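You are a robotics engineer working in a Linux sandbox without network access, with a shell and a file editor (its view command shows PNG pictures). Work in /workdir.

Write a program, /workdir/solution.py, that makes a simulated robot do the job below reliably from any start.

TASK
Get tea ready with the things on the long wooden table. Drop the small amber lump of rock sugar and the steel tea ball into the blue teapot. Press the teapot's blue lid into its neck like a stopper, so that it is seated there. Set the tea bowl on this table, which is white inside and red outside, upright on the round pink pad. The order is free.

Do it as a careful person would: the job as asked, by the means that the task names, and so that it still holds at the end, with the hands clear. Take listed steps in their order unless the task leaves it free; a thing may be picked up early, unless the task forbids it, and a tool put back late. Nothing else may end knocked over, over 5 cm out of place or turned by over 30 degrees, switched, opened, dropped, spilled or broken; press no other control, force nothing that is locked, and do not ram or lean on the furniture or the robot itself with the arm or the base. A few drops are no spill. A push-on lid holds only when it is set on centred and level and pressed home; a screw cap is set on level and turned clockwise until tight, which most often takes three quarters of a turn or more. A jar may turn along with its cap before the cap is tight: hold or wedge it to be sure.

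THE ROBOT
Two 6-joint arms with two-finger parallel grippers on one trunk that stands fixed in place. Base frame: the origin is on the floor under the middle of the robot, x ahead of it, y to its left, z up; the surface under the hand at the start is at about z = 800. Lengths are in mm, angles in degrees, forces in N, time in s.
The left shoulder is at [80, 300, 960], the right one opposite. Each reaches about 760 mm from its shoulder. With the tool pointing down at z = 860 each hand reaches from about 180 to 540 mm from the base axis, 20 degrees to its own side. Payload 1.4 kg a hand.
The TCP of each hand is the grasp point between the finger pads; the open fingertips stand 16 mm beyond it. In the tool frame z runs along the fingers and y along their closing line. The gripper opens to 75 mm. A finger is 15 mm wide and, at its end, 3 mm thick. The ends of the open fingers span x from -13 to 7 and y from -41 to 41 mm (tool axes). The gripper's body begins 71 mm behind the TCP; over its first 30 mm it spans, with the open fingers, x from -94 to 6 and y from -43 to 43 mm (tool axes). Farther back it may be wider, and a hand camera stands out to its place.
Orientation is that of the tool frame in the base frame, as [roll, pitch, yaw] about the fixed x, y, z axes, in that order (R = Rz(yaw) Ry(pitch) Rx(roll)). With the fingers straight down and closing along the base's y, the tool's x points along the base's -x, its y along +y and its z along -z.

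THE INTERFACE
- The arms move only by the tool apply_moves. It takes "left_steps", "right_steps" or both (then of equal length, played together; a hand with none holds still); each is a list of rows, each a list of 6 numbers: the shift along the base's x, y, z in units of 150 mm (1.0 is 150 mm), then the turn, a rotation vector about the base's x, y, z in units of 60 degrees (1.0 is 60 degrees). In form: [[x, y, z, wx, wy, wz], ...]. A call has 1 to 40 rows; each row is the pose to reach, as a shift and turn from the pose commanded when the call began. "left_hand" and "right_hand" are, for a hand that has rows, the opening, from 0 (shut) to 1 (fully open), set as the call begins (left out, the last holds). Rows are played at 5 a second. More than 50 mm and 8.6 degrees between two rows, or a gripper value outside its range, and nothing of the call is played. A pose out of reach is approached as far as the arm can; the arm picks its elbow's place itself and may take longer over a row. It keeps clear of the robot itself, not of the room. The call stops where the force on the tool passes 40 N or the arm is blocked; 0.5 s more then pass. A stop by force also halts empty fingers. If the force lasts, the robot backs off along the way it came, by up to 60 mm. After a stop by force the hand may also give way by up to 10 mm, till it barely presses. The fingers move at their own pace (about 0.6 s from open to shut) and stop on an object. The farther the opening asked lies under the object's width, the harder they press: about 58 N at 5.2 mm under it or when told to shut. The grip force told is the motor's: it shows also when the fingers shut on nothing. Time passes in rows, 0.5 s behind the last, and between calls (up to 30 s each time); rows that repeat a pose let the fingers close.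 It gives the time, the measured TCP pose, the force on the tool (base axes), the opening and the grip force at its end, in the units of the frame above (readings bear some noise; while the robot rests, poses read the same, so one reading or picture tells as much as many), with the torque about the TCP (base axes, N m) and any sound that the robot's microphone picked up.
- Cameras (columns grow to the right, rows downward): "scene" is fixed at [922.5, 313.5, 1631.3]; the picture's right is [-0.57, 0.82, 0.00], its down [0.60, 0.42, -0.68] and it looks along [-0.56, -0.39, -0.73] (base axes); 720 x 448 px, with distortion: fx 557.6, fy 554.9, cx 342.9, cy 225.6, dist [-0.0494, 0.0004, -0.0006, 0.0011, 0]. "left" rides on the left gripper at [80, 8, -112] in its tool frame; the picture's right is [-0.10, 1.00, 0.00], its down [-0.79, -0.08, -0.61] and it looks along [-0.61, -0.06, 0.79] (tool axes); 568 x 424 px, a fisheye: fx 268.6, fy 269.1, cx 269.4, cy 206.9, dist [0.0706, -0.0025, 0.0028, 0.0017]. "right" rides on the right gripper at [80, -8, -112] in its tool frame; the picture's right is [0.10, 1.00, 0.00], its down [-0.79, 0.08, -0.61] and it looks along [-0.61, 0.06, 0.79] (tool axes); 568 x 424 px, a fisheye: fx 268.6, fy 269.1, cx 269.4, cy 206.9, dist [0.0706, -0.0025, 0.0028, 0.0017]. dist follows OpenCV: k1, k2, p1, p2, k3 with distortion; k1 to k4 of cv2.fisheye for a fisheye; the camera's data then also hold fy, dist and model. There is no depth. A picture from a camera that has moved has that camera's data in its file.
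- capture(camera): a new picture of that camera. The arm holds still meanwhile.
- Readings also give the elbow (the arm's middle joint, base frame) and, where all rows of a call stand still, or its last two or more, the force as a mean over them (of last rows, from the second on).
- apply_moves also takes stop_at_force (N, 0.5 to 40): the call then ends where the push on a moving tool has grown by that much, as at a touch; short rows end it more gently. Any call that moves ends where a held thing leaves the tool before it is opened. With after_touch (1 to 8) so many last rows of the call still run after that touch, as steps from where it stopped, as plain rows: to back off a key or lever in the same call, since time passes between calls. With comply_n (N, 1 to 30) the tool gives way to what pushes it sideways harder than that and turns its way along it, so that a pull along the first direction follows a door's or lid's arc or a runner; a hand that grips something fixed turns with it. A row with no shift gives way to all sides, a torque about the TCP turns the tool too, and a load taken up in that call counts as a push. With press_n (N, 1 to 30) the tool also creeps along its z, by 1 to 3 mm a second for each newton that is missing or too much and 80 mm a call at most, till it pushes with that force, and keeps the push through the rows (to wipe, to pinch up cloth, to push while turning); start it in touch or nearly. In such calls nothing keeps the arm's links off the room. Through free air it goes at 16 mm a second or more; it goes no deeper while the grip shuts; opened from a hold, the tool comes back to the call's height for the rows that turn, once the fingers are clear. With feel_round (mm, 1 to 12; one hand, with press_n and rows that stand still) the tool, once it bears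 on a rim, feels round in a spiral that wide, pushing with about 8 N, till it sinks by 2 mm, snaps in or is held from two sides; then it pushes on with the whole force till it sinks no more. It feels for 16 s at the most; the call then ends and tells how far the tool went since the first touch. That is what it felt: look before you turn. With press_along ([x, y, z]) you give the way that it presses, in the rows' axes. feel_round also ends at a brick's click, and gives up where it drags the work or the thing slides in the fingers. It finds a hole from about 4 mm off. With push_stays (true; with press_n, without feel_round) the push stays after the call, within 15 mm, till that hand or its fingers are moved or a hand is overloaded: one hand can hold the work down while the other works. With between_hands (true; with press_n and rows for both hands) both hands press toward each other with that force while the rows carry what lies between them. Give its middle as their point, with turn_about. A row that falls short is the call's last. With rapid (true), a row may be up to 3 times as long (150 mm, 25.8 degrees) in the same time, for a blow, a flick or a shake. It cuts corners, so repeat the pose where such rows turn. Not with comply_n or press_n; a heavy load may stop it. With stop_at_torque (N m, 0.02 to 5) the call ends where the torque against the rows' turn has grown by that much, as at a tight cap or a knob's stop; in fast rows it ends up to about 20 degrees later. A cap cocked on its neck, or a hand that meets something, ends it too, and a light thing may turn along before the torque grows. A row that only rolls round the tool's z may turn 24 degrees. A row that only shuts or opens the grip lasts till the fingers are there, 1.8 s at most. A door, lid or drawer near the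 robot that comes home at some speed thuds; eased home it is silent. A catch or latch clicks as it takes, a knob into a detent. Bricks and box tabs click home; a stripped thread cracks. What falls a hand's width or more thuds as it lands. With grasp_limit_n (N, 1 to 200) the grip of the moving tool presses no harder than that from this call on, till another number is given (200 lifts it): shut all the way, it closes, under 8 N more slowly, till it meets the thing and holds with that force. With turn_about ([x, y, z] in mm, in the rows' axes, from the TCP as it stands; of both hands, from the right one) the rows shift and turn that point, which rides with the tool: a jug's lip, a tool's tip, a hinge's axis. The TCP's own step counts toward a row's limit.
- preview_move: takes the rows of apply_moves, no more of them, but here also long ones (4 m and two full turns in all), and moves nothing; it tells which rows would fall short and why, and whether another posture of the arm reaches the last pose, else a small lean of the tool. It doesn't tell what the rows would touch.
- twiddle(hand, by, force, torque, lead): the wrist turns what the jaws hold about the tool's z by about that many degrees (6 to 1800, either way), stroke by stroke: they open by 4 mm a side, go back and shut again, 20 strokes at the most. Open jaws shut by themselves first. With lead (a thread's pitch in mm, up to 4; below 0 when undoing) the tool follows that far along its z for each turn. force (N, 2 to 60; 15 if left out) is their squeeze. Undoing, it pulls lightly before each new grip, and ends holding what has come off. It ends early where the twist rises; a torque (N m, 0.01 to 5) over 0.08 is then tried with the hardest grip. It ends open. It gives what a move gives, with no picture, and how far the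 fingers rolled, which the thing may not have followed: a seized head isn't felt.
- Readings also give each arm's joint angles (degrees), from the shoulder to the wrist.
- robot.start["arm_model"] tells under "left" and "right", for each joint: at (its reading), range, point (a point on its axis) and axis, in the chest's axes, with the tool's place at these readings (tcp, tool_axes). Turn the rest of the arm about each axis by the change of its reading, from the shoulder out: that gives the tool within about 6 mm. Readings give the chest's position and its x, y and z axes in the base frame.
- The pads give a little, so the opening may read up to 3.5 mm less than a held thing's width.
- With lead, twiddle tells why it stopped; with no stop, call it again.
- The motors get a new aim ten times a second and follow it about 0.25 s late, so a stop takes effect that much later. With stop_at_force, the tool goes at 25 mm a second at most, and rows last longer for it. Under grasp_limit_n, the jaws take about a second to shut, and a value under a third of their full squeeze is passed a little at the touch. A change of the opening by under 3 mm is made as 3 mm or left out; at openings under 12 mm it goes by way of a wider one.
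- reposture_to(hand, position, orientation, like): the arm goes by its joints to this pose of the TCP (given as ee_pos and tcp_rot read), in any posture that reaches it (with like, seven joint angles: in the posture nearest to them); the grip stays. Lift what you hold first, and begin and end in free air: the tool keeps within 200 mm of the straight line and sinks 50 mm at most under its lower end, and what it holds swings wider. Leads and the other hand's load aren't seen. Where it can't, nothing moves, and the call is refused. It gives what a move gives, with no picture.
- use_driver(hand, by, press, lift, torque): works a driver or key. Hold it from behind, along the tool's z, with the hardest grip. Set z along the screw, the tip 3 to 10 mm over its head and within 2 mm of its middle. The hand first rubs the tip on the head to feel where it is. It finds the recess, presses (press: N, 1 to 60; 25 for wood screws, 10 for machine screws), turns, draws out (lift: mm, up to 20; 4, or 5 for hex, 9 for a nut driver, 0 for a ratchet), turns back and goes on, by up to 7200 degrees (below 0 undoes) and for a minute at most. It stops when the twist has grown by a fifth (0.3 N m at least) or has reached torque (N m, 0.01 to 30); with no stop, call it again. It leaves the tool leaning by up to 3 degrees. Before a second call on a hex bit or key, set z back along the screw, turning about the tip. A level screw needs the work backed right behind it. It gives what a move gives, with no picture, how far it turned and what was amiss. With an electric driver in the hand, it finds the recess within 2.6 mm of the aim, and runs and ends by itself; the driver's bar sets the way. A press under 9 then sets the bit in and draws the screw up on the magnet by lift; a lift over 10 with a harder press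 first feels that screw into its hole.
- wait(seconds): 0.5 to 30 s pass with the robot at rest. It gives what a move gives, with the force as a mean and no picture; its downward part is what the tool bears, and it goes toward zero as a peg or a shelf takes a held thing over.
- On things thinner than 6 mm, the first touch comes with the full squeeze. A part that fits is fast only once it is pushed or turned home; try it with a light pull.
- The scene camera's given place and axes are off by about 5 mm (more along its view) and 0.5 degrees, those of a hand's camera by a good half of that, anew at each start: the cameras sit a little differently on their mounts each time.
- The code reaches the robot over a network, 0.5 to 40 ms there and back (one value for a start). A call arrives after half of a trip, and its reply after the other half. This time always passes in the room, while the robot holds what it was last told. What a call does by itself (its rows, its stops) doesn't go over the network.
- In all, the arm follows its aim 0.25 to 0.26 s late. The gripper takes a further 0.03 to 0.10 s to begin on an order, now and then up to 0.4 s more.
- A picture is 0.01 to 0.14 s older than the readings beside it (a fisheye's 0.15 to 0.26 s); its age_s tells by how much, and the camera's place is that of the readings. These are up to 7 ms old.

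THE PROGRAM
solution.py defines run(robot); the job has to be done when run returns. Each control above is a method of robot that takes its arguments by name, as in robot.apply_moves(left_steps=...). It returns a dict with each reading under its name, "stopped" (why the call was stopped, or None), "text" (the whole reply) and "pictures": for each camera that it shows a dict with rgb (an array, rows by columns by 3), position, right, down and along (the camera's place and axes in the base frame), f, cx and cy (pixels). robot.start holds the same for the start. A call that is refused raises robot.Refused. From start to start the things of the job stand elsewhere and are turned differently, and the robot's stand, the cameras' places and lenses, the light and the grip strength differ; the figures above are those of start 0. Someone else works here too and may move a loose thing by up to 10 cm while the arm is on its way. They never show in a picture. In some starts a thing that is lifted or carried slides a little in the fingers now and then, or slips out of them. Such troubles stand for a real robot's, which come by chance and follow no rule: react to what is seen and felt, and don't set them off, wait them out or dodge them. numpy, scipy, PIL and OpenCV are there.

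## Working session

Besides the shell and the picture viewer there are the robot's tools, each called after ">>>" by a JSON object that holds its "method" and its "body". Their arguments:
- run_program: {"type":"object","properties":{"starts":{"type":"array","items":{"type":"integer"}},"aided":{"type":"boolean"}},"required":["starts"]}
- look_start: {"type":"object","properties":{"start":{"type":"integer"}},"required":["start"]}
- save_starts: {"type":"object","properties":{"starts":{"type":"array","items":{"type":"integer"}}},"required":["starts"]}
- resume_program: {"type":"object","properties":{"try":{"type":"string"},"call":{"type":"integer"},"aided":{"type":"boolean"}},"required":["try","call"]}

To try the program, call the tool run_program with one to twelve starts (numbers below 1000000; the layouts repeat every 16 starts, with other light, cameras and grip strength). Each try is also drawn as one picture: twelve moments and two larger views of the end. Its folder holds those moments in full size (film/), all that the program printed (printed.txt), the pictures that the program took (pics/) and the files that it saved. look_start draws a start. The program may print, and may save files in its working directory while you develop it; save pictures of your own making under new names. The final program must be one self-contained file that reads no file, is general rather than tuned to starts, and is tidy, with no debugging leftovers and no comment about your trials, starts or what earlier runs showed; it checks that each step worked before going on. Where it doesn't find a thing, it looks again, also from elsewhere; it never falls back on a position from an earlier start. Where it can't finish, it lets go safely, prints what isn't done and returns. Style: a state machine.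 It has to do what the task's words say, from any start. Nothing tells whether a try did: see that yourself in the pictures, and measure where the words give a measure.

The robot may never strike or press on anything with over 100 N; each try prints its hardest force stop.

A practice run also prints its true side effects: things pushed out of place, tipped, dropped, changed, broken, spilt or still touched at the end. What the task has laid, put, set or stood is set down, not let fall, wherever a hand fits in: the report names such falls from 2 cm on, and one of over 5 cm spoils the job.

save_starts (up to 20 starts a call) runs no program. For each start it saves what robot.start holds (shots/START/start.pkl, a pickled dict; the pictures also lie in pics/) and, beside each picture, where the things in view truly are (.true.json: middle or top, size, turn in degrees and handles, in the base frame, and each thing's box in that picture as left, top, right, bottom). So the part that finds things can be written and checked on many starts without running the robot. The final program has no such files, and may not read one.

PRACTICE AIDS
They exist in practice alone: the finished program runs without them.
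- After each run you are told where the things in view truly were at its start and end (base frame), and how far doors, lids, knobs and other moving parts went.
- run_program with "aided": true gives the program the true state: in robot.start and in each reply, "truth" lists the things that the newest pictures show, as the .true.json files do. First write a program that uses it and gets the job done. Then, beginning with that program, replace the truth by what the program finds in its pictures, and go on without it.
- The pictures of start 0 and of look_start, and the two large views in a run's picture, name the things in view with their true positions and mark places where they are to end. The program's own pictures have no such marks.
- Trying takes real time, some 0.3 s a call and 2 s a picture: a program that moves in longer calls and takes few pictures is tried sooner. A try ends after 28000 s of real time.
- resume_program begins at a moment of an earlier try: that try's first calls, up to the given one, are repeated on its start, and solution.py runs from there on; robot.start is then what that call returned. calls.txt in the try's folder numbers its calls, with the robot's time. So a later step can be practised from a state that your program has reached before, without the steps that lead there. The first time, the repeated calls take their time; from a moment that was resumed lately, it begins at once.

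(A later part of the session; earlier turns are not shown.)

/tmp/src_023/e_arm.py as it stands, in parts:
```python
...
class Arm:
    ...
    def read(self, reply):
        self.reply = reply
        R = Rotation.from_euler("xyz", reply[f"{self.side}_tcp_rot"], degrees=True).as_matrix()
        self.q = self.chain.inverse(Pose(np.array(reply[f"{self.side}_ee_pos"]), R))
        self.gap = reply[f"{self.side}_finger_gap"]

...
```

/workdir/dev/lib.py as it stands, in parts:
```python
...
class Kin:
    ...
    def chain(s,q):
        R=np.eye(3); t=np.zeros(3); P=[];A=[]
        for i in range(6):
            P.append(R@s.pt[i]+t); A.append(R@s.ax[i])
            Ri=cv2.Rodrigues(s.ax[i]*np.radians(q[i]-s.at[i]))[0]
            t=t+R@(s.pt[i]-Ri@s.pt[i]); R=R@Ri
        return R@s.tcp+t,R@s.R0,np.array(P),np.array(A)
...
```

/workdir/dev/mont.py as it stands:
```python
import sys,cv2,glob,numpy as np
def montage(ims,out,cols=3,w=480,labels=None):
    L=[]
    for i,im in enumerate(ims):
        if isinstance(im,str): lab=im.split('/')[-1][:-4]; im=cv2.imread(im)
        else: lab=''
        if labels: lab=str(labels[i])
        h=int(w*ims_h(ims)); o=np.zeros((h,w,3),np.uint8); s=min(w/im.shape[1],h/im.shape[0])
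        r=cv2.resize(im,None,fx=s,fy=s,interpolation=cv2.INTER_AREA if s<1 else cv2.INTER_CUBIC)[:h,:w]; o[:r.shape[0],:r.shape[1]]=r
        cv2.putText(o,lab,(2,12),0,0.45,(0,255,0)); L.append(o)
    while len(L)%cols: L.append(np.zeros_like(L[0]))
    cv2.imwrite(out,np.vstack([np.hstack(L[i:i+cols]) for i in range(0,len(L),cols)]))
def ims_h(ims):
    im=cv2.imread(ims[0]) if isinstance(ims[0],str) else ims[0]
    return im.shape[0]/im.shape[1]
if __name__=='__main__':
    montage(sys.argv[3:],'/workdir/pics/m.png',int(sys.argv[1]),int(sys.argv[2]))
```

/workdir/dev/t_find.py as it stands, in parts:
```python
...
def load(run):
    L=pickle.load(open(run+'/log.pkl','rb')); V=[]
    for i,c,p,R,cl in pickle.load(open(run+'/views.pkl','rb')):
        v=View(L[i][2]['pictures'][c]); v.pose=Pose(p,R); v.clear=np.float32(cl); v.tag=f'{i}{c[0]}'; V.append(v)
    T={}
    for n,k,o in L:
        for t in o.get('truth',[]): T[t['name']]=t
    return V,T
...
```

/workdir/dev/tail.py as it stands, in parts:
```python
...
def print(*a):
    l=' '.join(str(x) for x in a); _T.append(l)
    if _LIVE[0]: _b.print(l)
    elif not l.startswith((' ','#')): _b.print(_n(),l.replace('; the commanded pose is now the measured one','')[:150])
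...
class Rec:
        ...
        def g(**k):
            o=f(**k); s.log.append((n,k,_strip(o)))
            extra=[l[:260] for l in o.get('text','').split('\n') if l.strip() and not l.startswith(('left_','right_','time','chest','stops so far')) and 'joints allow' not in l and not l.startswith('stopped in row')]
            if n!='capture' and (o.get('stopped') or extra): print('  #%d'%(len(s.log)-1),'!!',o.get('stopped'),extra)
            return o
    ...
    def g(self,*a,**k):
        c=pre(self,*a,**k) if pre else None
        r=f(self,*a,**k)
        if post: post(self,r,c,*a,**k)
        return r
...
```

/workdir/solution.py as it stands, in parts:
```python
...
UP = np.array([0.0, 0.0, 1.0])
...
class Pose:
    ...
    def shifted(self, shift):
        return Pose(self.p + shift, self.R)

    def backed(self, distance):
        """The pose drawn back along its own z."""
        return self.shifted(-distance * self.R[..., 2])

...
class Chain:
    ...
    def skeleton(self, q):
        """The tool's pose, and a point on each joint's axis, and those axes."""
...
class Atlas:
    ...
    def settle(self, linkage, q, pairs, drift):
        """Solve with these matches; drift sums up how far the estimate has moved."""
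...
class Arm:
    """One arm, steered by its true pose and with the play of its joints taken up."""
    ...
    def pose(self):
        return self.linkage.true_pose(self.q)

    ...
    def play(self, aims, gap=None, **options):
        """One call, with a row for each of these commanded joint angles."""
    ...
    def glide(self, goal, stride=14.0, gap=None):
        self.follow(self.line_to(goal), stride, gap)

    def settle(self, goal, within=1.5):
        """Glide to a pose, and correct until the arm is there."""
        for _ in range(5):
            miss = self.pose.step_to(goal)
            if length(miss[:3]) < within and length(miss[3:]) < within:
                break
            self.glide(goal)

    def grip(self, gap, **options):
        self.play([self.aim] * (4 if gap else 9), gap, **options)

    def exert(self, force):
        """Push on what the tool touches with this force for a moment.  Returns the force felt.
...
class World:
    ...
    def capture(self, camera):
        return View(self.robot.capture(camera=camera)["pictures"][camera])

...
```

View /workdir/runs/025_start34/film.png

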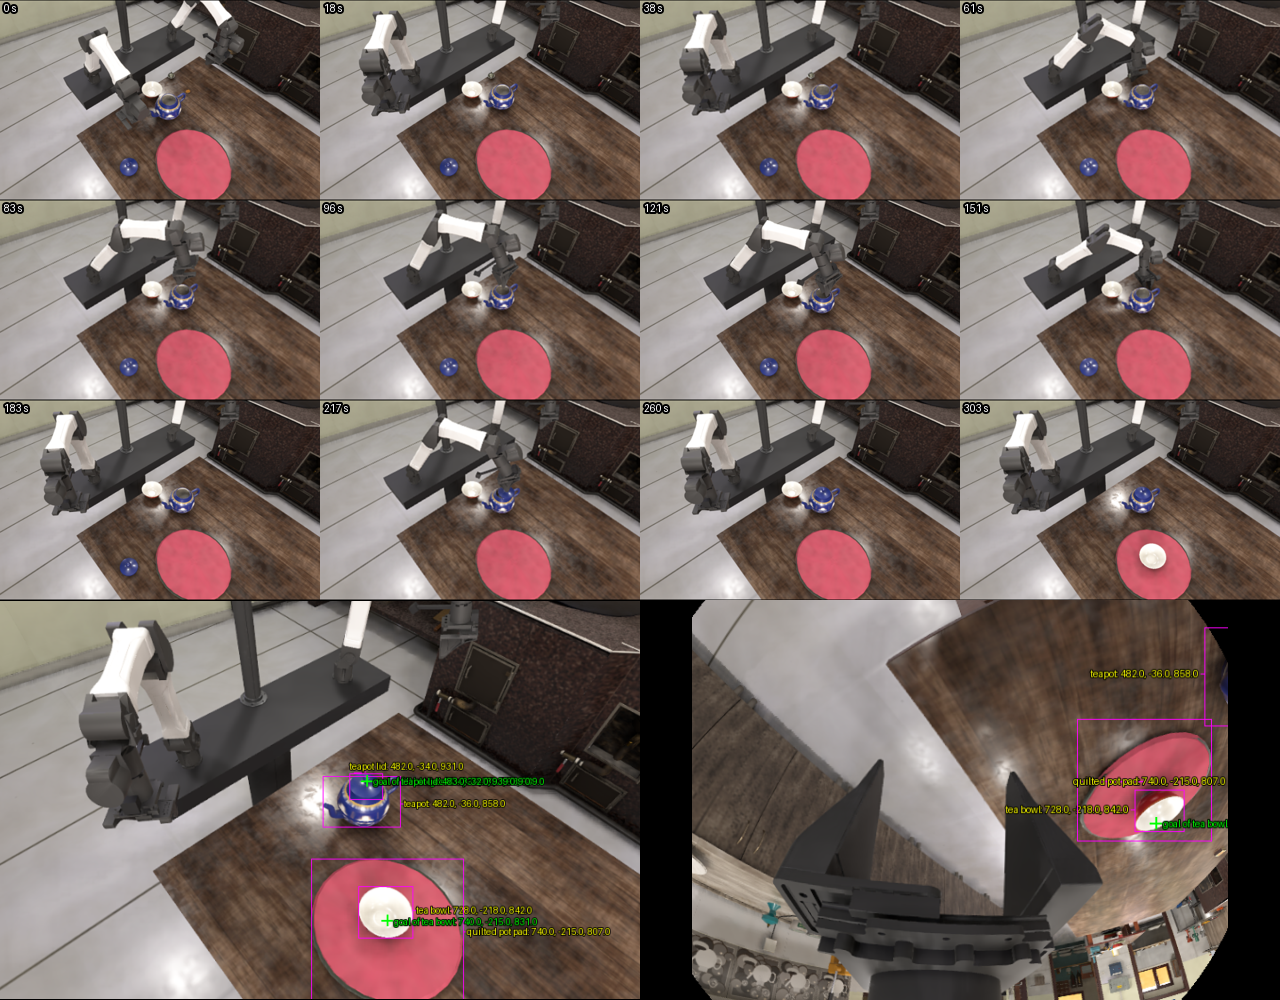

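```bash
cd /workdir && cat > dev/t_calls.py <<'E'
exec(open('/workdir/dev/base.py').read())
L=pickle.load(open(glob.glob('/workdir/runs/'+sys.argv[1])[0]+'/log.pkl','rb')); np.set_printoptions(precision=1)
for i in range(int(sys.argv[2]),int(sys.argv[3])+1):
    n,k,o=L[i]; T={t['name']:t for t in o.get('truth',[])}
    if n=='apply_moves':
        s='left' if 'left_steps' in k else 'right'
        print(i,len(k[s+'_steps']),np.array(k[s+'_steps'][-1])*[150,150,150,60,60,60],np.array(o[s+'_ee_pos']),np.array(o[s+'_joint angles'])[[0,1,3,4,5,6]],o[s+'_ft_force'],o[s+'_torque'])
    else: print(i,n,{m:(T[m]['centre'],T[m].get('tilt')) for m in sys.argv[4:] if m in T})
E
python3 dev/t_calls.py 025_start34 102 147 'teapot lid'; echo; python3 dev/t_calls.py 022_start26 78 95 'teapot lid'; sed -n '/STATE seat/,/Setback/p' runs/022_start26/trace.txt | cut -c1-160 | head -12
```

```text
102 26 [-108.7  394.4  143.4   -0.2    1.6   50.6] [ 465.1  -50.2 1021.7] [32.6 35.2 49.8 69.3 91.4 -5.2] [0.1, -0.6, -1.9] [0.06, -0.02, 0.03]
103 capture {'teapot lid': ([463.0, -49.0, 1002.0], 2)}
104 7 [ 22.   17.2 -51.   -1.9  -0.2  -0.1] [483.6 -34.3 980.4] [33.5 40.4 50.8 63.6 92.8 -5. ] [-4.2, -3.7, -2.2] [0.0, 0.05, 0.03]
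105 2 [ 1.1  1.5 -1.5 -0.1 -0.3 -0. ] [486.4 -31.7 978.3] [33.7 40.3 51.7 62.  93.4 -5. ] [1.7, 0.6, 2.0] [0.0, 0.07, 0.04]
106 2 [-0.5 -0.5  1.   0.   0.4 -0.1] [485.7 -32.  978.4] [33.7 40.4 51.3 62.4 93.3 -5. ] [-5.0, -3.6, -2.6] [0.01, -0.02, 0.07]
107 capture {'teapot lid': ([484.0, -32.0, 959.0], 2)}
108 3 [ 0.7  0.6 -9.6  1.1 -2.5  0. ] [486.6 -31.9 960.6] [33.9 38.1 59.7 55.1 93.9 -5. ] [5.3, 2.9, 2.1] [-0.01, 0.02, 0.04]
109 capture {'teapot lid': ([485.0, -32.0, 940.0], 1)}
110 2 [ 0.4  0.7  0.6 -0.1 -1.5 -0.1] [485.8 -31.3 960.4] [34.2 36.9 61.9 53.2 94.7 -4.9] [8.6, 5.4, 2.3] [0.0, 0.09, 0.09]
111 2 [ 0.9  0.3  0.7  0.2 -0.3  0. ] [485.7 -31.2 960.3] [34.3 37.  61.9 53.3 94.8 -4.9] [4.4, 2.3, -0.1] [-0.01, 0.09, 0.01]
112 2 [ 1.1  0.1  0.8  0.3 -0.3  0.1] [485.8 -31.2 960.6] [34.3 36.8 62.1 53.1 94.8 -4.9] [5.6, 2.5, 1.1] [-0.03, 0.06, 0.01]
113 2 [ 1.   0.2  0.5  0.2 -0.2  0.1] [486.3 -32.1 960.4] [34.1 36.4 63.  52.3 94.6 -5.2] [-0.3, -0.7, -2.5] [-0.08, 0.03, 0.01]
114 2 [ 0.4  1.4 -3.8 -0.4  0.4 -0.1] [486.6 -30.8 962.5] [34.2 36.4 62.6 52.4 94.6 -5.2] [-2.1, -1.6, -1.8] [-0.07, 0.07, -0.02]
115 7 [ -0.6  -0.7 -21.3  -0.3   0.5   0. ] [495.4 -25.4 960.8] [34.3 35.7 65.1 47.5 95.  -5.1] [3.5, 2.5, 5.9] [-0.12, 0.02, 0.02]
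116 7 [ -7.   -4.7 -12.1  -1.2   2.3  -0. ] [495.1 -26.1 960.5] [34.2 34.9 66.7 46.1 95.  -5.1] [3.3, 1.0, 5.8] [0.01, 0.05, 0.0]
117 9 [ -6.9  -4.1 -12.2  -1.6   2.9  -0. ] [495.2 -25.9 960. ] [34.2 35.6 65.4 47.3 94.9 -5.2] [-3.0, -2.5, 5.7] [0.03, -0.02, 0.05]
118 capture {'teapot lid': ([495.0, -25.0, 943.0], 3)}
119 4 [ 3.2  2.1 31.2  0.6 -1.   0. ] [483.8 -34.1 956.2] [34.2 38.2 60.3 55.5 94.8 -5.1] [-5.7, -3.8, -3.2] [-0.02, -0.13, 0.02]
120 capture {'teapot lid': ([482.0, -33.0, 937.0], 2)}
121 5 [-23.4 -17.7  55.8  -1.2   0.9   5.9] [ 456.8  -51.5 1000.9] [ 34.   34.8  54.7  67.8  92.7 -10.3] [0.1, 0.5, -1.6] [0.0, -0.1, -0.06]
122 capture {'teapot lid': ([453.0, -50.0, 981.0], 5)}
123 6 [ 28.9  16.4 -37.1   0.2  -1.5  -0.2] [480.5 -35.5 975.1] [ 34.   39.2  54.   61.9  92.6 -10.6] [-3.8, -2.1, -1.2] [-0.01, 0.07, -0.02]
124 2 [ 3.9  0.9  1.4  0.2 -0.8 -0.4] [486.5 -34.7 974.3] [ 33.8  39.9  53.3  61.2  93.  -10.8] [-9.8, -5.8, -5.3] [0.06, -0.09, -0.02]
125 2 [-2.   0.9  6.7  0.5 -0.6 -0. ] [486.4 -33.  974.6] [ 34.   39.8  53.4  60.9  93.1 -10.7] [0.7, 0.3, 0.1] [0.01, -0.01, 0.05]
126 2 [-0.9 -0.9  2.7  0.3  0.1 -0.2] [486.  -34.1 974.4] [ 33.9  39.8  53.4  61.2  93.  -10.5] [1.3, 0.6, -0.5] [-0.02, -0.02, 0.06]
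127 2 [-0.2  0.2  1.7  0.2 -0.2  0.2] [485.4 -33.9 975.6] [ 33.9  39.5  53.7  60.9  92.9 -10.5] [9.3, 5.7, 2.7] [-0.02, 0.1, -0.01]
128 capture {'teapot lid': ([483.0, -32.0, 956.0], 2)}
129 3 [  0.1   0.9 -13.3  -0.1  -0.2   0. ] [484.9 -33.9 962.3] [ 33.9  38.8  57.7  57.7  92.9 -10.5] [5.1, 3.9, 1.5] [-0.02, 0.04, -0.03]
130 2 [ 0.6  0.9  1.7  0.1 -0.4 -0. ] [485.8 -33.1 964.5] [ 34.   38.4  58.3  56.9  93.1 -10.5] [5.6, 3.3, 1.0] [-0.02, 0.07, 0.02]
131 capture {'teapot lid': ([484.0, -32.0, 945.0], 2)}
132 3 [-1.1  0.2 -7.4 -1.4  2.7  0. ] [484.9 -33.4 969.9] [ 34.   39.8  54.3  60.5  92.9 -10.5] [-2.3, -1.7, 0.3] [0.01, 0.01, 0.01]
133 2 [-0.2  0.2 -3.9 -0.4  0.7 -0.1] [484.8 -33.  963.3] [ 34.1  41.5  52.6  61.9  93.  -10.5] [-5.2, -4.4, -3.6] [0.04, -0.02, 0.04]
134 2 [-0.1 -0.5  6.2  0.6 -0.8 -0.2] [485.5 -33.1 963. ] [ 34.   41.4  52.9  61.5  92.9 -10.2] [4.0, 2.0, 1.1] [-0.02, 0.03, -0.02]
135 2 [-0.7  0.   1.9 -0.  -0.2  0.3] [484.7 -33.  962. ] [ 34.   41.2  53.4  61.2  92.9 -10.6] [2.7, 2.6, 0.1] [0.02, -0.02, -0.02]
136 2 [ 0.4 -0.2  3.7  0.3 -0.2 -0.2] [484.1 -33.7 962.9] [ 34.   41.2  53.3  61.6  93.  -10.5] [1.5, 1.1, 0.0] [-0.04, 0.01, -0.01]
137 6 [ -0.   -0.1 -16.8   0.1   0.   -0. ] [485.5 -32.2 952.6] [ 34.   40.1  57.8  57.3  92.9 -10.4] [6.2, 4.0, 0.9] [0.0, 0.0, 0.01]
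138 capture {'teapot lid': ([483.0, -32.0, 933.0], 3)}
139 8 [ -78.3  -39.2 -137.9  -13.4   26.    -0.1] [485.7 -31.1 949.6] [ 34.1  40.   58.6  56.3  92.7 -10.5] [3.0, 2.0, 3.9] [0.08, 0.03, -0.04]
140 4 [ 5.7  0.6 20.2  1.3 -2.6 -0.5] [484.6 -32.5 950.8] [ 34.   39.8  58.6  56.8  92.8 -10.3] [2.2, 2.5, -0.1] [0.02, -0.06, 0.01]
141 8 [ -79.1  -39.8 -139.1  -13.3   26.    -0. ] [485.1 -32.  950. ] [ 34.   39.7  58.9  56.3  92.8 -10.4] [0.7, -0.8, 2.4] [-0.03, 0.0, -0.03]
142 4 [ 6.3  1.4 19.9  1.3 -2.7 -0.4] [483.3 -34.3 955.5] [ 33.9  39.8  57.4  58.3  92.8 -10.3] [-9.7, -6.7, -5.3] [0.02, -0.1, -0.03]
143 capture {'teapot lid': ([481.0, -34.0, 937.0], 0)}
144 4 [0. 0. 0. 0. 0. 0.] [483.1 -33.7 956.2] [ 34.   39.8  57.3  58.3  92.7 -10.2] [-1.7, -0.8, -0.7] [-0.01, 0.03, 0.02]
145 9 [-27.2 -18.   71.1   0.1  -0.2   0. ] [ 457.4  -49.9 1018.6] [ 34.1  35.   50.5  70.4  92.8 -10.2] [-0.5, 0.2, -2.6] [0.02, -0.01, 0.05]
146 capture {'teapot lid': ([482.0, -34.0, 931.0], 0)}
147 21 [-163.7 -429.1  -11.5    3.1   16.7  -76.4] [ 296.  -480.2 1016.1] [-35.4   6.6  88.5  75.3  92.6  -3.1] [3.9, -1.8, 2.2] [-0.01, -0.05, -0.05]

78 2 [ 1.2 -1.   0.8 -0.2 -0.1 -0.1] [435.9 122.8 979. ] [48.2 48.9 39.5 56.1 89.7  0.1] [-2.3, -2.9, -0.6] [0.0, -0.04, -0.05]
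79 2 [-0.9 -0.5  4.5  0.2 -0.3  0.1] [435.7 122.3 979.9] [48.3 48.9 39.3 56.4 89.8  0.1] [-2.3, -3.4, -2.7] [0.04, -0.05, -0.04]
80 capture {'teapot lid': ([436.0, 131.0, 957.0], 1)}
81 3 [  3.4   1.1 -11.8   1.6  -0.8   0.1] [438.4 121.6 959.6] [48.  46.7 48.1 49.3 89.6  0.1] [5.3, 6.0, 1.1] [-0.06, 0.01, -0.05]
82 2 [ 0.5  1.2  3.3  0.5 -0.3  0.3] [437.9 122.4 960.8] [47.9 46.7 48.  49.3 89.1  0. ] [-2.6, -1.0, -4.0] [0.03, -0.07, -0.07]
83 2 [ 1.   0.7  2.6  0.2 -0.5 -0.2] [437.9 122.6 961.8] [47.9 46.7 47.7 49.5 89.2  0. ] [-2.2, -1.4, -3.0] [0.0, -0.06, -0.04]
84 2 [ 0.9  0.3  1.5  0.2 -0.3 -0.1] [438.  122.5 961.9] [47.9 46.6 47.9 49.4 89.2  0. ] [1.6, 2.7, -0.4] [-0.03, 0.07, -0.01]
85 2 [ 0.8  0.5  1.5  0.2 -0.3 -0.1] [437.9 122.2 963.3] [47.9 46.  48.7 48.7 89.1 -0.1] [4.0, 4.5, 0.1] [-0.05, 0.02, -0.02]
86 capture {'teapot lid': ([438.0, 131.0, 940.0], 1)}
87 2 [ 1.2  0.4 -6.6 -0.6  0.8  0.1] [440.6 124.1 969.1] [47.9 46.4 47.2 49.2 89.1 -0.2] [-3.7, -1.9, -1.7] [-0.02, 0.05, 0.0]
88 2 [-0.6 -0.7 -3.3 -0.3  0.5 -0.1] [441.7 124.7 969.6] [47.7 46.5 46.9 49.  88.8 -0.1] [-8.1, -7.4, -2.8] [0.0, -0.04, -0.02]
89 2 [-2.  -0.8 -3.4 -0.7  0.5 -0. ] [441.6 125.  967.1] [47.8 47.4 45.7 50.1 89.   0. ] [-6.1, -6.8, -4.0] [0.04, -0.02, 0.02]
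90 2 [-1.5 -1.4  4.6  0.2 -0.4  0.2] [441.4 124.9 967.8] [47.8 47.2 45.8 50.  89.1  0. ] [4.7, 5.0, 1.6] [0.0, 0.05, 0.0]
91 2 [-1.3 -1.4 -1.9 -0.2  0.3  0.2] [441.3 124.4 966.1] [47.8 46.2 48.2 48.2 89.1  0. ] [7.8, 7.3, 2.6] [0.0, 0.03, 0.01]
92 7 [ -1.7  -1.3 -19.6  -0.7   0.7   0. ] [443.2 126.4 964.3] [47.8 45.  51.3 44.9 89.  -0.4] [4.3, 5.0, 5.7] [-0.1, 0.01, -0.02]
93 capture {'teapot lid': ([445.0, 136.0, 943.0], 2)}
94 4 [ 1.9  2.1 30.9  0.7 -0.7  0. ] [439.7 122.  980.7] [47.8 47.1 43.  53.  89.  -0.5] [-5.3, -4.9, -3.6] [0.05, -0.05, -0.01]
95 capture {'teapot lid': ([440.0, 131.0, 958.0], 0)}
#73 STATE seat lid
   #75 look 363 [ 0.3  2.2 -5.  -0.9 -0.   0.3]
   #75 locate teapot 1 True [437.9 132.  800.5] [ 1.6  0.7 -0.1] (K 0.67 1.1) (0.68 0.67 1.1) (0.62 0.46 0.4 @488,186)
   #75 load None [ 0.8 -0.  -1.8 -0.   0.6  0.2] at [412.4 104.1 960.1] tilt 2.0 fits 0.67 0.70 0.57 0.22 0.31
   #80 locate teapot 1 True [438.  132.5 799.9] [ 0.1  0.4 -0.6] (K 0.67 1.2) (0.63 0.59 1.2)
   #80 load None [ 1.6  0.5 -3.   0.3  1.2 -0.1] at [434.3 130.9 933.6] tilt 1.3 fits 0.59 0.72 0.70 0.37 0.25
   #86 locate teapot 1 True [437.8 132.6 800.1] [-0.2  0.1  0.3] (K 0.51 0.8)
   #86 load None [-0.   0.3 -0.   0.1 -0.3 -0.1] at [436.  131.7 916.7] tilt 0.1 fits 0.65 0.61 0.54 0.12 0.29
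   #93 locate teapot 1 True [438.1 132.4 800.1] [ 0.3 -0.2 -0.1] (K 0.62 1.1) (0.54 0.62 1.1)
   #93 load None [-2.8 -0.8  5.4 -0.4 -2.1  0.4] at [447.9 140.7 917.1] tilt 4.7 fits 0.52 0.54 0.61 0.28 0.21
Setback: the lid does not sit right
#95 STATE seat lid
```

```bash
cd /workdir && python3 dev/t_calls.py 025_start34 138 149 'teapot lid' teapot | grep capture; cat dev/t_press.py | head -30; python3 dev/t_press.py 2>&1 | tail -50 | cut -c1-220
```

```text
138 capture {'teapot lid': ([483.0, -32.0, 933.0], 3), 'teapot': ([482.0, -36.0, 858.0], 0)}
143 capture {'teapot lid': ([481.0, -34.0, 937.0], 0), 'teapot': ([482.0, -36.0, 858.0], 0)}
146 capture {'teapot lid': ([482.0, -34.0, 931.0], 0), 'teapot': ([482.0, -36.0, 858.0], 0)}
148 capture {'teapot lid': ([482.0, -34.0, 931.0], 0), 'teapot': ([482.0, -36.0, 858.0], 0)}
exec(open('/workdir/dev/base.py').read())
for run in sum((sorted(glob.glob('/workdir/runs/'+a)) for a in sys.argv[1:]),[]):
    L=pickle.load(open(run+'/log.pkl','rb')); st=L[0][2]; ch={s:Chain(st,s) for s in SIDES}
    prev=st
    for i,(n,k,o) in enumerate(L):
        if n!='apply_moves': continue
        s='left' if 'left_steps' in k else 'right'; rows=np.array(k[s+'_steps'])*Arm.ROW_UNITS
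        q0=ch[s].inverse(rd(prev,s)); q1=ch[s].inverse(rd(o,s)); mv=rd(prev,s).step_to(rd(o,s))
        if length(rows[-1,:3])-length(mv[:3])>35 or o['stopped']:
            print(run.split('/')[-1],i,len(rows),'cmd',rows[-1].round(0),'mv',mv[:3].round(0),'dq',(q1-q0).round(1)[1:4],'F',o[s+'_ft_force'],'dt %.1f'%(o['time']-prev['time']),(o['stopped'] or '')[:50])
        prev=o
```

```bash
cd /workdir && ls runs | tr '\n' ' '; cat > /tmp/lidz.py <<'E'
exec(open('/workdir/dev/base.py').read())
for run in sorted(glob.glob('/workdir/runs/0*')):
    try: L=pickle.load(open(run+'/log.pkl','rb'))
    except Exception: continue
    out=[]
    for i,(n,k,o) in enumerate(L):
        T={t['name']:t for t in o.get('truth',[])}
        if n=='capture' and 'teapot lid' in T and 'teapot' in T:
            l,p=T['teapot lid'],T['teapot']
            if np.hypot(*np.subtract(l['centre'],p['centre'])[:2])<15 and l['centre'][2]<942: out.append('%d:%d/%d%s'%(i,l['centre'][2],l['tilt'],'' if p['centre'][2]==858 else '[pot %d]'%p['centre'][2]))
        elif n=='apply_moves' and out:
            s='left' if 'left_steps' in k else 'right'
            if s+'_hand' in k and k[s+'_hand']>.3 and 'open' not in out: out.append('open')
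            elif o['stopped']: out.append('B')
            elif o[s+'_ft_force'][2]>15: out.append('F%d'%o[s+'_ft_force'][2])
        if 'open' in out and len(out)-out.index('open')>2: break
    if out: print(run.split('/')[-1],' '.join(out))
E
python3 /tmp/lidz.py; grep -l -i "click\|sound" runs/*/printed.txt runs/*/trace.txt 2>/dev/null | head
```

```text
002_start0 003_start0 007_start1 007_start2 008_start1 009_start21 009_start3 010_start21 010_start3 011_start0 011_start10 011_start11 011_start12 011_start13 011_start3 011_start4 011_start5 011_start6 011_start7 011_start8 011_start9 012_start14 012_start15 012_start17 012_start18 012_start20 012_start22 012_start23 012_start26 012_start28 012_start31 012_start41 012_start43 013_start3 014_start3 015_start3 016_start1 016_start3 017_start0 017_start2 017_start4 017_start5 017_start6 017_start7 018_start2 018_start4 018_start6 018_start8 019_start10 019_start11 019_start12 019_start13 019_start14 019_start15 019_start4 019_start9 020_start11 020_start13 020_start17 020_start19 020_start4 020_start9 021_start20 021_start21 021_start22 021_start23 021_start24 021_start3 022_start25 022_start26 022_start27 022_start28 022_start29 022_start30 023_start32 023_start33 023_start34 023_start35 023_start36 023_start37 024_start34 025_start34 015_start3 97:933/3 F19 99:931/1 open 102:931/1[pot 859] 104:931/0
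016_start1 113:933/3 117:933/3 120:932/2 122:935/2 124:932/1 125:932/1 128:931/0 130:935/1 132:931/0 F27 135:931/0 137:935/1 F28 open 143:931/0 145:931/0
016_start3 80:932/2 82:940/2 84:932/1 87:931/0 89:937/1 91:931/1 94:931/0 96:941/1 98:931/0 F27 101:931/0 103:938/0 F27 open 109:931/0 111:931/0
017_start0 134:933/2 F27 137:931/0 open 140:931/0 142:931/0
017_start4 97:932/2 F25 100:931/0 open 103:931/0 105:931/0
017_start5 85:932/2 F26 88:931/0 open 91:931/0 93:931/0
017_start6 86:932/1 B 103:932/1 F28 106:931/0 open 109:931/0 111:931/0
017_start7 92:932/2 F28 95:931/0 open 98:931/0 100:931/0
018_start2 88:933/3 F27 91:931/0 open 94:931/0 96:931/0
018_start4 520:932/2 F27 F29 B 526:941/2 543:933/3 F25 B B open 585:933/3 F26
018_start6 101:932/2 F25 F32 106:931/0 open 109:931/0 111:931/0
018_start8 103:933/3 F28 106:931/0 open 109:931/0 111:931/0
019_start10 85:932/2 B B 90:935/0 open 93:931/0 95:931/0
019_start12 88:933/3 B B 93:931/0 open 96:931/0 98:931/0
019_start14 89:938/2 95:931/1 B B 100:935/1 open 103:931/0 105:931/0
019_start15 81:932/1 F31 F31 86:931/0 open 89:931/0 91:931/0
020_start11 81:932/2[pot 859] B F32 86:931/0 open 89:931/0 91:931/0
020_start13 89:932/2 B B 94:931/0 open 97:931/0 99:931/0
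020_start17 95:933/3 B F33 100:931/0 open 103:931/0 105:931/0
020_start19 82:932/1 B B 87:933/0 open 90:931/0 92:931/0
020_start4 122:932/2 B B 127:932/0 open 130:931/0 132:931/0
020_start9 85:932/2 B B 90:931/0 open 93:931/0 95:931/0
021_start20 105:932/1 F33 B 110:931/0 open 113:931/0 115:931/0
021_start21 90:931/1 B B 95:931/0 open 98:931/0 100:931/0
021_start22 108:931/1[pot 859] F33 F30 113:931/0 open 116:931/0 118:931/0
021_start23 99:932/2 F34 F34 104:931/0 open 107:931/0 109:931/0
021_start24 88:932/1 B B 93:931/0 open 96:931/0 98:931/0
021_start3 89:932/1 B B 94:931/0 open 97:931/0 99:931/0
022_start25 96:932/1 B B 101:931/0 open 104:931/0 106:931/0
022_start26 86:940/1 108:932/2 B B 113:933/0 open 116:931/0 118:931/0
022_start27 102:941/1 106:932/1 F33 F32 111:931/0 open 114:931/0 116:931/0
022_start28 99:932/2 B B 104:931/0 open 107:931/0 109:931/0
022_start29 93:931/0 B B 98:931/0 open 101:931/0 103:931/0
022_start30 89:932/1 B B 94:936/1 open 97:931/0 99:931/0
024_start34 94:932/1 B F33 99:931/0 open 102:931/0 104:931/0
025_start34 109:940/1 120:937/2 138:933/3 B B 143:937/0 open 146:931/0 148:931/0
```

```bash
cd /workdir && python3 dev/t_calls.py 016_start3 79 111 'teapot lid' | cut -c1-190; grep -n "exert\|def press" -A3 runs/016_start3/solution.py | sed -n 1,90p
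```

```text
79 6 [ -0.1   0.1 -15.7  -0.1  -0.1   0. ] [445.4  42.6 954.2] [41.3 42.4 53.5 57.6 89.3  1.1] [3.3, 3.7, 1.7] [0.01, 0.03, -0.01]
80 capture {'teapot lid': ([447.0, 43.0, 932.0], 2)}
81 4 [ 1.   0.9  7.5 -0.2  0.2  0. ] [444.8  42.3 961.8] [41.3 42.4 51.9 59.1 89.2  1.1] [-3.4, -3.4, -3.1] [0.01, -0.03, -0.02]
82 capture {'teapot lid': ([447.0, 42.0, 940.0], 2)}
83 5 [ -1.9  -0.9 -20.5  -0.9   0.9   0. ] [446.3  44.5 953.4] [41.4 42.4 53.9 56.9 89.3  0.8] [4.3, 2.8, 4.9] [0.05, -0.04, 0.03]
84 capture {'teapot lid': ([449.0, 44.0, 932.0], 1)}
85 15 [-14.4 -11.7 -28.2  -4.3   4.8   0.2] [444.8  43.8 951.1] [41.5 42.  55.  56.2 89.3  0.8] [-1.5, -0.1, 6.1] [0.17, -0.1, -0.03]
86 11 [14.4 11.7 28.2  4.3 -4.8 -0.2] [445.4  43.9 952.7] [41.4 42.  54.8 56.3 89.3  0.8] [0.3, 0.1, 1.4] [0.06, -0.12, 0.02]
87 capture {'teapot lid': ([448.0, 43.0, 931.0], 0)}
88 4 [ 1.4  1.2 11.9  0.5 -0.6  0. ] [444.4  42.1 959.4] [41.3 42.  53.1 58.2 89.2  0.8] [0.9, 0.9, -0.3] [0.01, 0.01, 0.0]
89 capture {'teapot lid': ([447.0, 42.0, 937.0], 1)}
90 4 [-1.9 -0.2 -9.6 -0.6  0.7 -0.3] [443.5  42.9 952.7] [41.5 42.2 54.4 57.2 89.3  0.9] [-7.6, -6.9, -3.1] [0.13, -0.04, -0.01]
91 capture {'teapot lid': ([447.0, 42.0, 931.0], 1)}
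92 15 [-33.7 -29.8 -64.1  -9.9  10.9   0.4] [442.3  41.4 949. ] [41.5 42.2 55.  57.  89.3  0.8] [3.0, 1.4, 14.9] [-0.01, 0.06, 0.02]
93 11 [ 33.7  29.8  64.1   9.9 -10.9  -0.4] [443.9  42.4 952.4] [41.4 42.5 53.8 57.7 89.3  1.1] [-5.8, -4.5, -2.4] [0.02, -0.05, 0.01]
94 capture {'teapot lid': ([447.0, 42.0, 931.0], 0)}
95 4 [-0.2 -0.2 10.5 -0.   0.   0. ] [443.1  42.2 962.2] [41.5 43.2 50.3 60.8 89.3  1.1] [-5.8, -4.7, -2.9] [-0.02, -0.05, 0.03]
96 capture {'teapot lid': ([446.0, 41.0, 941.0], 1)}
97 5 [-0.8  0.5 -8.3  0.1 -0.2  0.1] [442.9  42.6 952.9] [41.5 42.6 53.4 58.1 89.4  1.1] [4.5, 5.6, 3.7] [-0.1, 0.11, 0.04]
98 capture {'teapot lid': ([446.0, 42.0, 931.0], 0)}
99 15 [ -71.3  -64.9 -118.3  -20.4   22.5    0.1] [439.8  39.8 938.4] [41.5 43.5 54.6 58.1 89.3  0.9] [1.7, 2.0, 27.9] [0.06, -0.1, -0.02]
100 11 [ 71.3  64.9 118.3  20.4 -22.5  -0.1] [442.8  43.1 952.4] [41.6 41.9 54.8 56.9 89.4  1.1] [-4.7, -4.4, -2.6] [0.03, -0.05, 0.01]
101 capture {'teapot lid': ([446.0, 42.0, 931.0], 0)}
102 4 [ 0.1  0.1  7.9  0.  -0.  -0. ] [442.3  42.  959.3] [41.5 42.6 51.9 59.6 89.4  1.1] [-5.7, -5.0, -2.9] [0.03, -0.03, 0.03]
103 capture {'teapot lid': ([446.0, 41.0, 938.0], 0)}
104 4 [ -0.6   0.6 -14.4  -0.4   0.6   0.1] [444.6  44.1 952.3] [41.5 42.8 53.4 57.6 89.4  1.1] [4.9, 4.2, 5.4] [-0.08, 0.08, -0.02]
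105 15 [ -70.7  -65.5 -114.1  -20.1   22.     0.1] [441.1  40.9 938.3] [41.6 43.5 54.9 57.4 89.4  0.9] [1.1, 2.1, 27.8] [0.09, -0.09, -0.01]
106 11 [ 70.7  65.5 114.1  20.1 -22.   -0.1] [443.7  44.2 952.1] [41.6 42.3 54.2 57.1 89.5  1.1] [-3.8, -4.1, 0.0] [0.05, -0.03, 0.03]
107 4 [0. 0. 0. 0. 0. 0.] [444.2  43.8 952.5] [41.6 42.3 54.1 57.1 89.5  1.1] [0.6, 0.8, -0.3] [0.03, -0.01, 0.0]
108 9 [-23.8 -19.2  76.7   1.3  -1.5  -0. ] [ 420.3   24.6 1012.2] [41.7 36.4 50.1 67.1 89.4  1.1] [0.0, 0.3, -2.8] [0.05, -0.07, 0.0]
109 capture {'teapot lid': ([447.0, 43.0, 931.0], 0)}
110 23 [-119.  -503.9   -7.6   -0.6   18.3  -74.4] [ 302.7 -480.2 1013.2] [-37.1   7.3  88.3  74.3  88.4  -2.5] [6.1, -2.9, 2.2] [-0.02, 0.05, -0.06]
111 capture {'teapot lid': ([447.0, 43.0, 931.0], 0)}
852:    def exert(self, force):
853-        """Push on what the tool touches with this force for a moment.  Returns how far the tool went."""
854-        tool, points, axes = self.chain.skeleton(self.q)
855-        torques = np.sum(axes * np.cross(tool.p - points, force), -1) / 1000
--
1288:                arm.exert(-f * UP)
1289-                world.measure_load(arm, self.find_again(world.pot)[0], [2, 2, 2, 4, 4, 0])
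1290-            sag, p0 = arm.sag, arm.pose
1291-            arm.glide(arm.pose.shifted(10 * UP), 5)
--
1296:        arm.exert(-32 * UP)
1297-        self.let_go(46)
1298-        world.lid.pose = Pose(lid_seat(world), np.eye(3))
1299-        arm.glide(arm.pose.backed(70))
```

```bash
cd /workdir && python3 - <<'E'
import cv2
a=cv2.imread('start0/pics/000_scene.png'); print(a.shape)
b=cv2.imread('runs/025_start34/film.png')[740:860,300:620]
cv2.imwrite('pics/g.png',cv2.vconcat([cv2.resize(a,(1440,896),interpolation=cv2.INTER_CUBIC),cv2.resize(b,(1440,540),interpolation=cv2.INTER_CUBIC)]))
E
ls start0 start0/pics; cat start0/pics/000_scene.json | head -c 1500; echo; python3 -c "
import pickle
L=pickle.load(open('/workdir/runs/025_start34/log.pkl','rb'))
print(L[146][2]['truth']); print(L[140][2]['text']); print(L[140][2].keys())"
```

```text
(448, 720, 3)
start0:
pics

start0/pics:
000_left.json
000_left.png
000_right.json
000_right.png
000_scene.json
000_scene.png
{"position": [922.5, 313.5, 1631.3], "right": [-0.5725, 0.8199, 0.0], "down": [0.6016, 0.4201, -0.6795], "along": [-0.5571, -0.389, -0.7337], "f": 557.6, "cx": 342.9, "cy": 225.6, "fy": 554.9, "dist": [-0.0494, 0.0004, -0.0006, 0.0011, 0], "model": "radial", "age_s": 0.078}
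[{'name': 'rock sugar lump', 'centre': [458.0, -34.0, 815.0], 'size': [26.0, 19.0, 16.0], 'yaw': -36.0, 'tilt': 0, 'foot_top_z': [807.0, 823.0]}, {'name': 'teapot', 'centre': [482.0, -36.0, 858.0], 'size': [239.0, 131.0, 116.0], 'yaw': -102.0, 'tilt': 0, 'foot_top_z': [800.0, 916.0]}, {'name': 'filled tea ball', 'centre': [500.0, -14.0, 833.0], 'size': [40.0, 40.0, 64.0], 'yaw': 178.0, 'tilt': 59, 'foot_top_z': [794.0, 872.0]}, {'name': 'teapot lid', 'centre': [482.0, -34.0, 931.0], 'size': [82.0, 82.0, 54.0], 'yaw': -40.0, 'tilt': 0, 'foot_top_z': [904.0, 958.0]}, {'name': 'tea bowl', 'centre': [318.0, -95.0, 827.0], 'size': [114.0, 108.0, 53.0], 'yaw': 86.0, 'tilt': 0, 'foot_top_z': [800.0, 853.0]}, {'name': 'quilted pot pad', 'centre': [740.0, -215.0, 807.0], 'corners': [[572.0, -193.0, 808.0], [697.0, -376.0, 808.0], [908.0, -237.0, 808.0], [783.0, -54.0, 808.0]], 'top_z': 816.0}]
time: 246.5
left_ee_pos: [297.1, 480.1, 1011.8]
left_tcp_rot: [-179.7, 10.8, -145.0]
left_ft_force: [0.7, 0.5, -0.1]
left_torque: [-0.02, 0.0, 0.0]
left_finger_gap: 75.0
left_finger_force: 0.1
left_joint angles: [-37.2, 5.6, 0.0, 90.5, 73.0, 89.3, -2.2]
left_elbow: [95.9, 328.0, 1222.9]
right_ee_pos: [484.6, -32.5, 950.8]
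right_tcp_rot: [-172.6, 23.9, -134.6]
right_ft_force: [2.2, 2.5, -0.1]
right_torque: [0.02, -0.06, 0.01]
right_finger_gap: 20.3
right_finger_force: 54.9
right_joint angles: [34.0, 39.8, 0.0, 58.6, 56.8, 92.8, -10.3]
right_elbow: [217.0, -194.1, 1163.2]
right joints allow a turn about the tool's z of: [130.0, -110.0]
chest position: [-0.0, 0.1, 960.1]
chest axes: [[1.0, 0.0, 0.0], [0.0, 1.0, 0.0], [0.0, 0.0, 1.0]]
stops so far: 1
dict_keys(['stopped', 'text', 'time', 'left_ee_pos', 'left_tcp_rot', 'left_ft_force', 'left_torque', 'left_finger_gap', 'left_finger_force', 'left_joint angles', 'left_elbow', 'right_ee_pos', 'right_tcp_rot', 'right_ft_force', 'right_torque', 'right_finger_gap', 'right_finger_force', 'right_joint angles', 'right_elbow', "right joints allow a turn about the tool's z of", 'chest position', 'chest axes', 'stops so far', 'truth', 'pictures'])
```

View /workdir/pics/g.png

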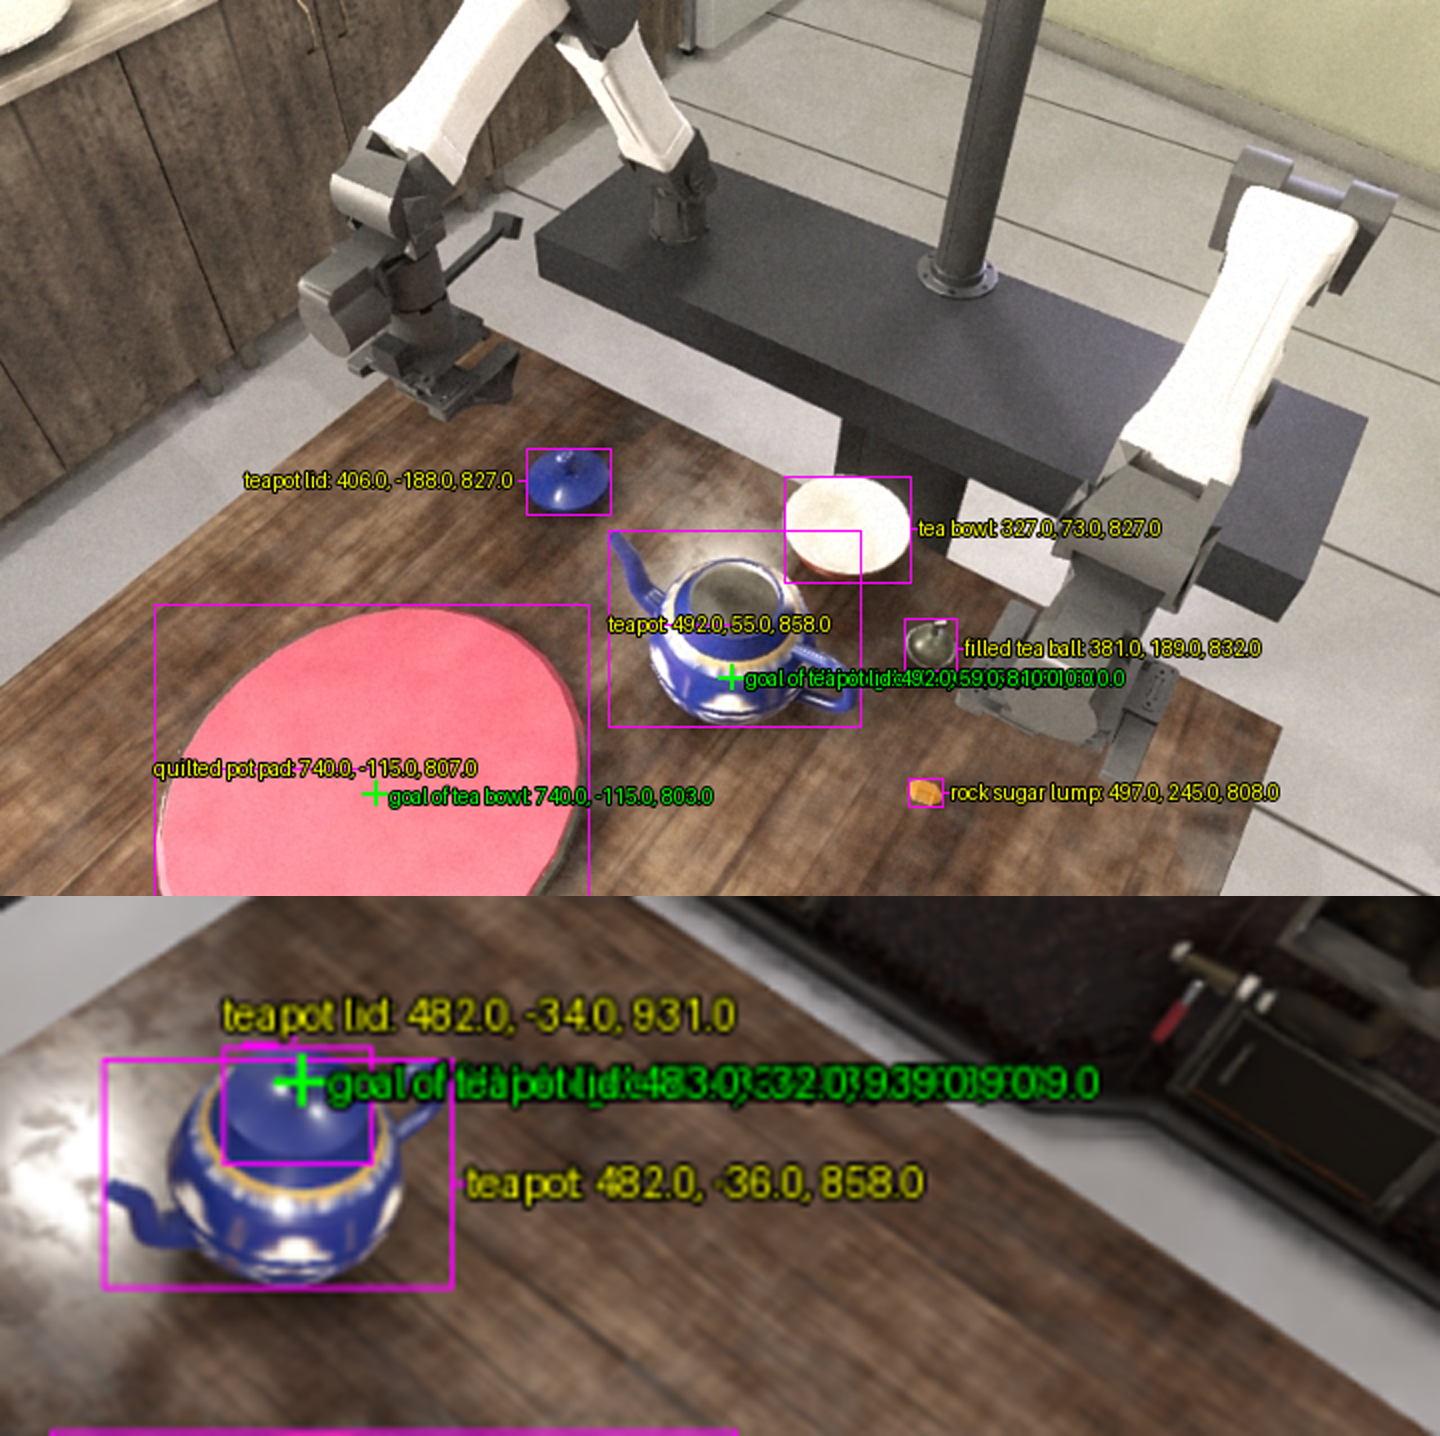

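```bash
cd /workdir && python3 dev/t_calls.py 024_start34 92 101 'teapot lid' | cut -c1-160; cat > dev/x_pull.py <<'E'

def run(robot):
    import pickle
    np.set_printoptions(suppress=True,linewidth=200,precision=1)
    st=dict(robot.start); st['pictures']={c:robot.capture(camera=c)['pictures'][c] for c in ('right',)}
    class R:
        start=st; Refused=robot.Refused
        def apply_moves(s,**k):
            o=robot.apply_moves(**k)
            for l in o['text'].split('\n'):
                if l.strip() and not l.startswith(('left_','right_','time','chest','stops so far')) and 'joints allow' not in l: print('     !',l[:200])
            return o
    arm=Arm(R(),'right')
    def show(tag):
        T={t['name']:t for t in robot.capture(camera='right')['truth']}; l,p=T.get('teapot lid',{}),T.get('teapot',{})
        print('%-22s'%tag,'lid',l.get('centre'),l.get('tilt'),l.get('yaw'),'pot',p.get('centre'),p.get('tilt'),p.get('yaw'),'hand',arm.pose.p,'F',arm.reply['right_ft_force'],'gap',arm.gap)
    home=arm.pose
    def pull(tag):
        for h in (8,16):
            arm.glide(home.shifted(h*UP),3); show(tag+' pull %d'%h)
        for _ in range(2): arm.glide(home.shifted(-2*UP),3)
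        show('  back')
    def regrip():
        arm.grip(40); robot.wait(seconds=2); show('  open'); arm.settle(home); arm.grip(0); show('  shut')
    show('begin')
    force=38*(0.25*arm.pose.R[:,2]*[1,1,0]-UP)
    print(arm.exert(force),arm.exert(force)); show('pressed'); regrip(); pull('pressed+regrip')
    # long press
    tool,points,axes=arm.chain.skeleton(arm.q); tq=np.sum(axes*np.cross(tool.p-points,force*0.8),-1)/1000
    rest,peak=arm.aim,arm.q+tq/arm.STIFFNESS
    try:
        arm.play(np.linspace(rest,peak,20)[1:]); show('held'); robot.wait(seconds=3); show('held 3 s'); arm.play(np.linspace(peak,rest,12)[1:])
    except Setback as e: print(e); arm.settle(home)
    show('long pressed'); regrip(); pull('long+regrip')
    # press on the dome with open fingers
    arm.grip(26); arm.glide(home.shifted(-9*UP),3); show('tips on dome')
    print(arm.exert(force*0.9)); show('dome pressed'); arm.settle(home); arm.grip(0); pull('dome+regrip')
    arm.grip(46); show('end'); arm.glide(arm.pose.backed(70))
E
cat src/[a-e]_*.py dev/x_pull.py > solution.py
```

```text
92 2 [ 0.5  0.2 -0.8 -0.3 -0.   0. ] [ 466.4 -116.7  965.4] [24.9 31.8 66.8 62.7 90.9 -2.6] [-4.8, -2.4, -1.8] [-0.02, -0.01, -0.02]
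93 6 [ -1.1  -0.  -17.5  -0.2   0.    0. ] [ 468.2 -115.1  951.9] [25.  31.7 70.  59.2 91.2 -2.6] [4.2, 1.1, 4.2] [0.02, -0.07, 0.03]
94 capture {'teapot lid': ([469.0, -113.0, 932.0], 1)}
95 8 [ -58.9  -21.2 -105.7   -7.9   20.4   -0. ] [ 467.1 -114.   951. ] [25.  31.7 70.3 59.  90.6 -2.7] [0.0, -0.9, 1.5] [-0.06, 0.01, 0.02]
96 4 [ 4.9 -0.9  8.1 -0.  -1.8 -0.3] [ 467.6 -114.4  951.3] [25.  31.6 70.3 58.9 90.8 -2.7] [-2.5, -2.3, -0.7] [0.12, -0.06, 0.05]
97 8 [ -59.8  -21.5 -106.1   -7.7   20.5    0. ] [ 463.5 -113.8  940.7] [25.1 32.4 71.4 58.6 90.  -2.7] [-0.2, -1.0, 33.1] [0.25, -0.24, 0.05]
98 8 [ 59.8  21.5 106.1   7.7 -20.5  -0. ] [ 467.5 -114.1  951.4] [25.  31.5 70.6 58.6 90.6 -2.7] [-0.2, -1.0, 0.9] [0.13, 0.01, 0.02]
99 capture {'teapot lid': ([469.0, -113.0, 931.0], 0)}
100 4 [0. 0. 0. 0. 0. 0.] [ 467.7 -114.5  951.4] [25.  31.5 70.6 58.6 90.8 -2.7] [0.4, -1.0, -0.2] [0.04, 0.02, 0.04]
101 9 [-20.5 -12.4  76.2   0.8  -1.4   0.1] [ 447.8 -126.2 1017.1] [24.8 27.7 61.3 71.6 90.9 -2.8] [-0.8, -0.5, -1.3] [0.07, -0.02, -0.04]
```

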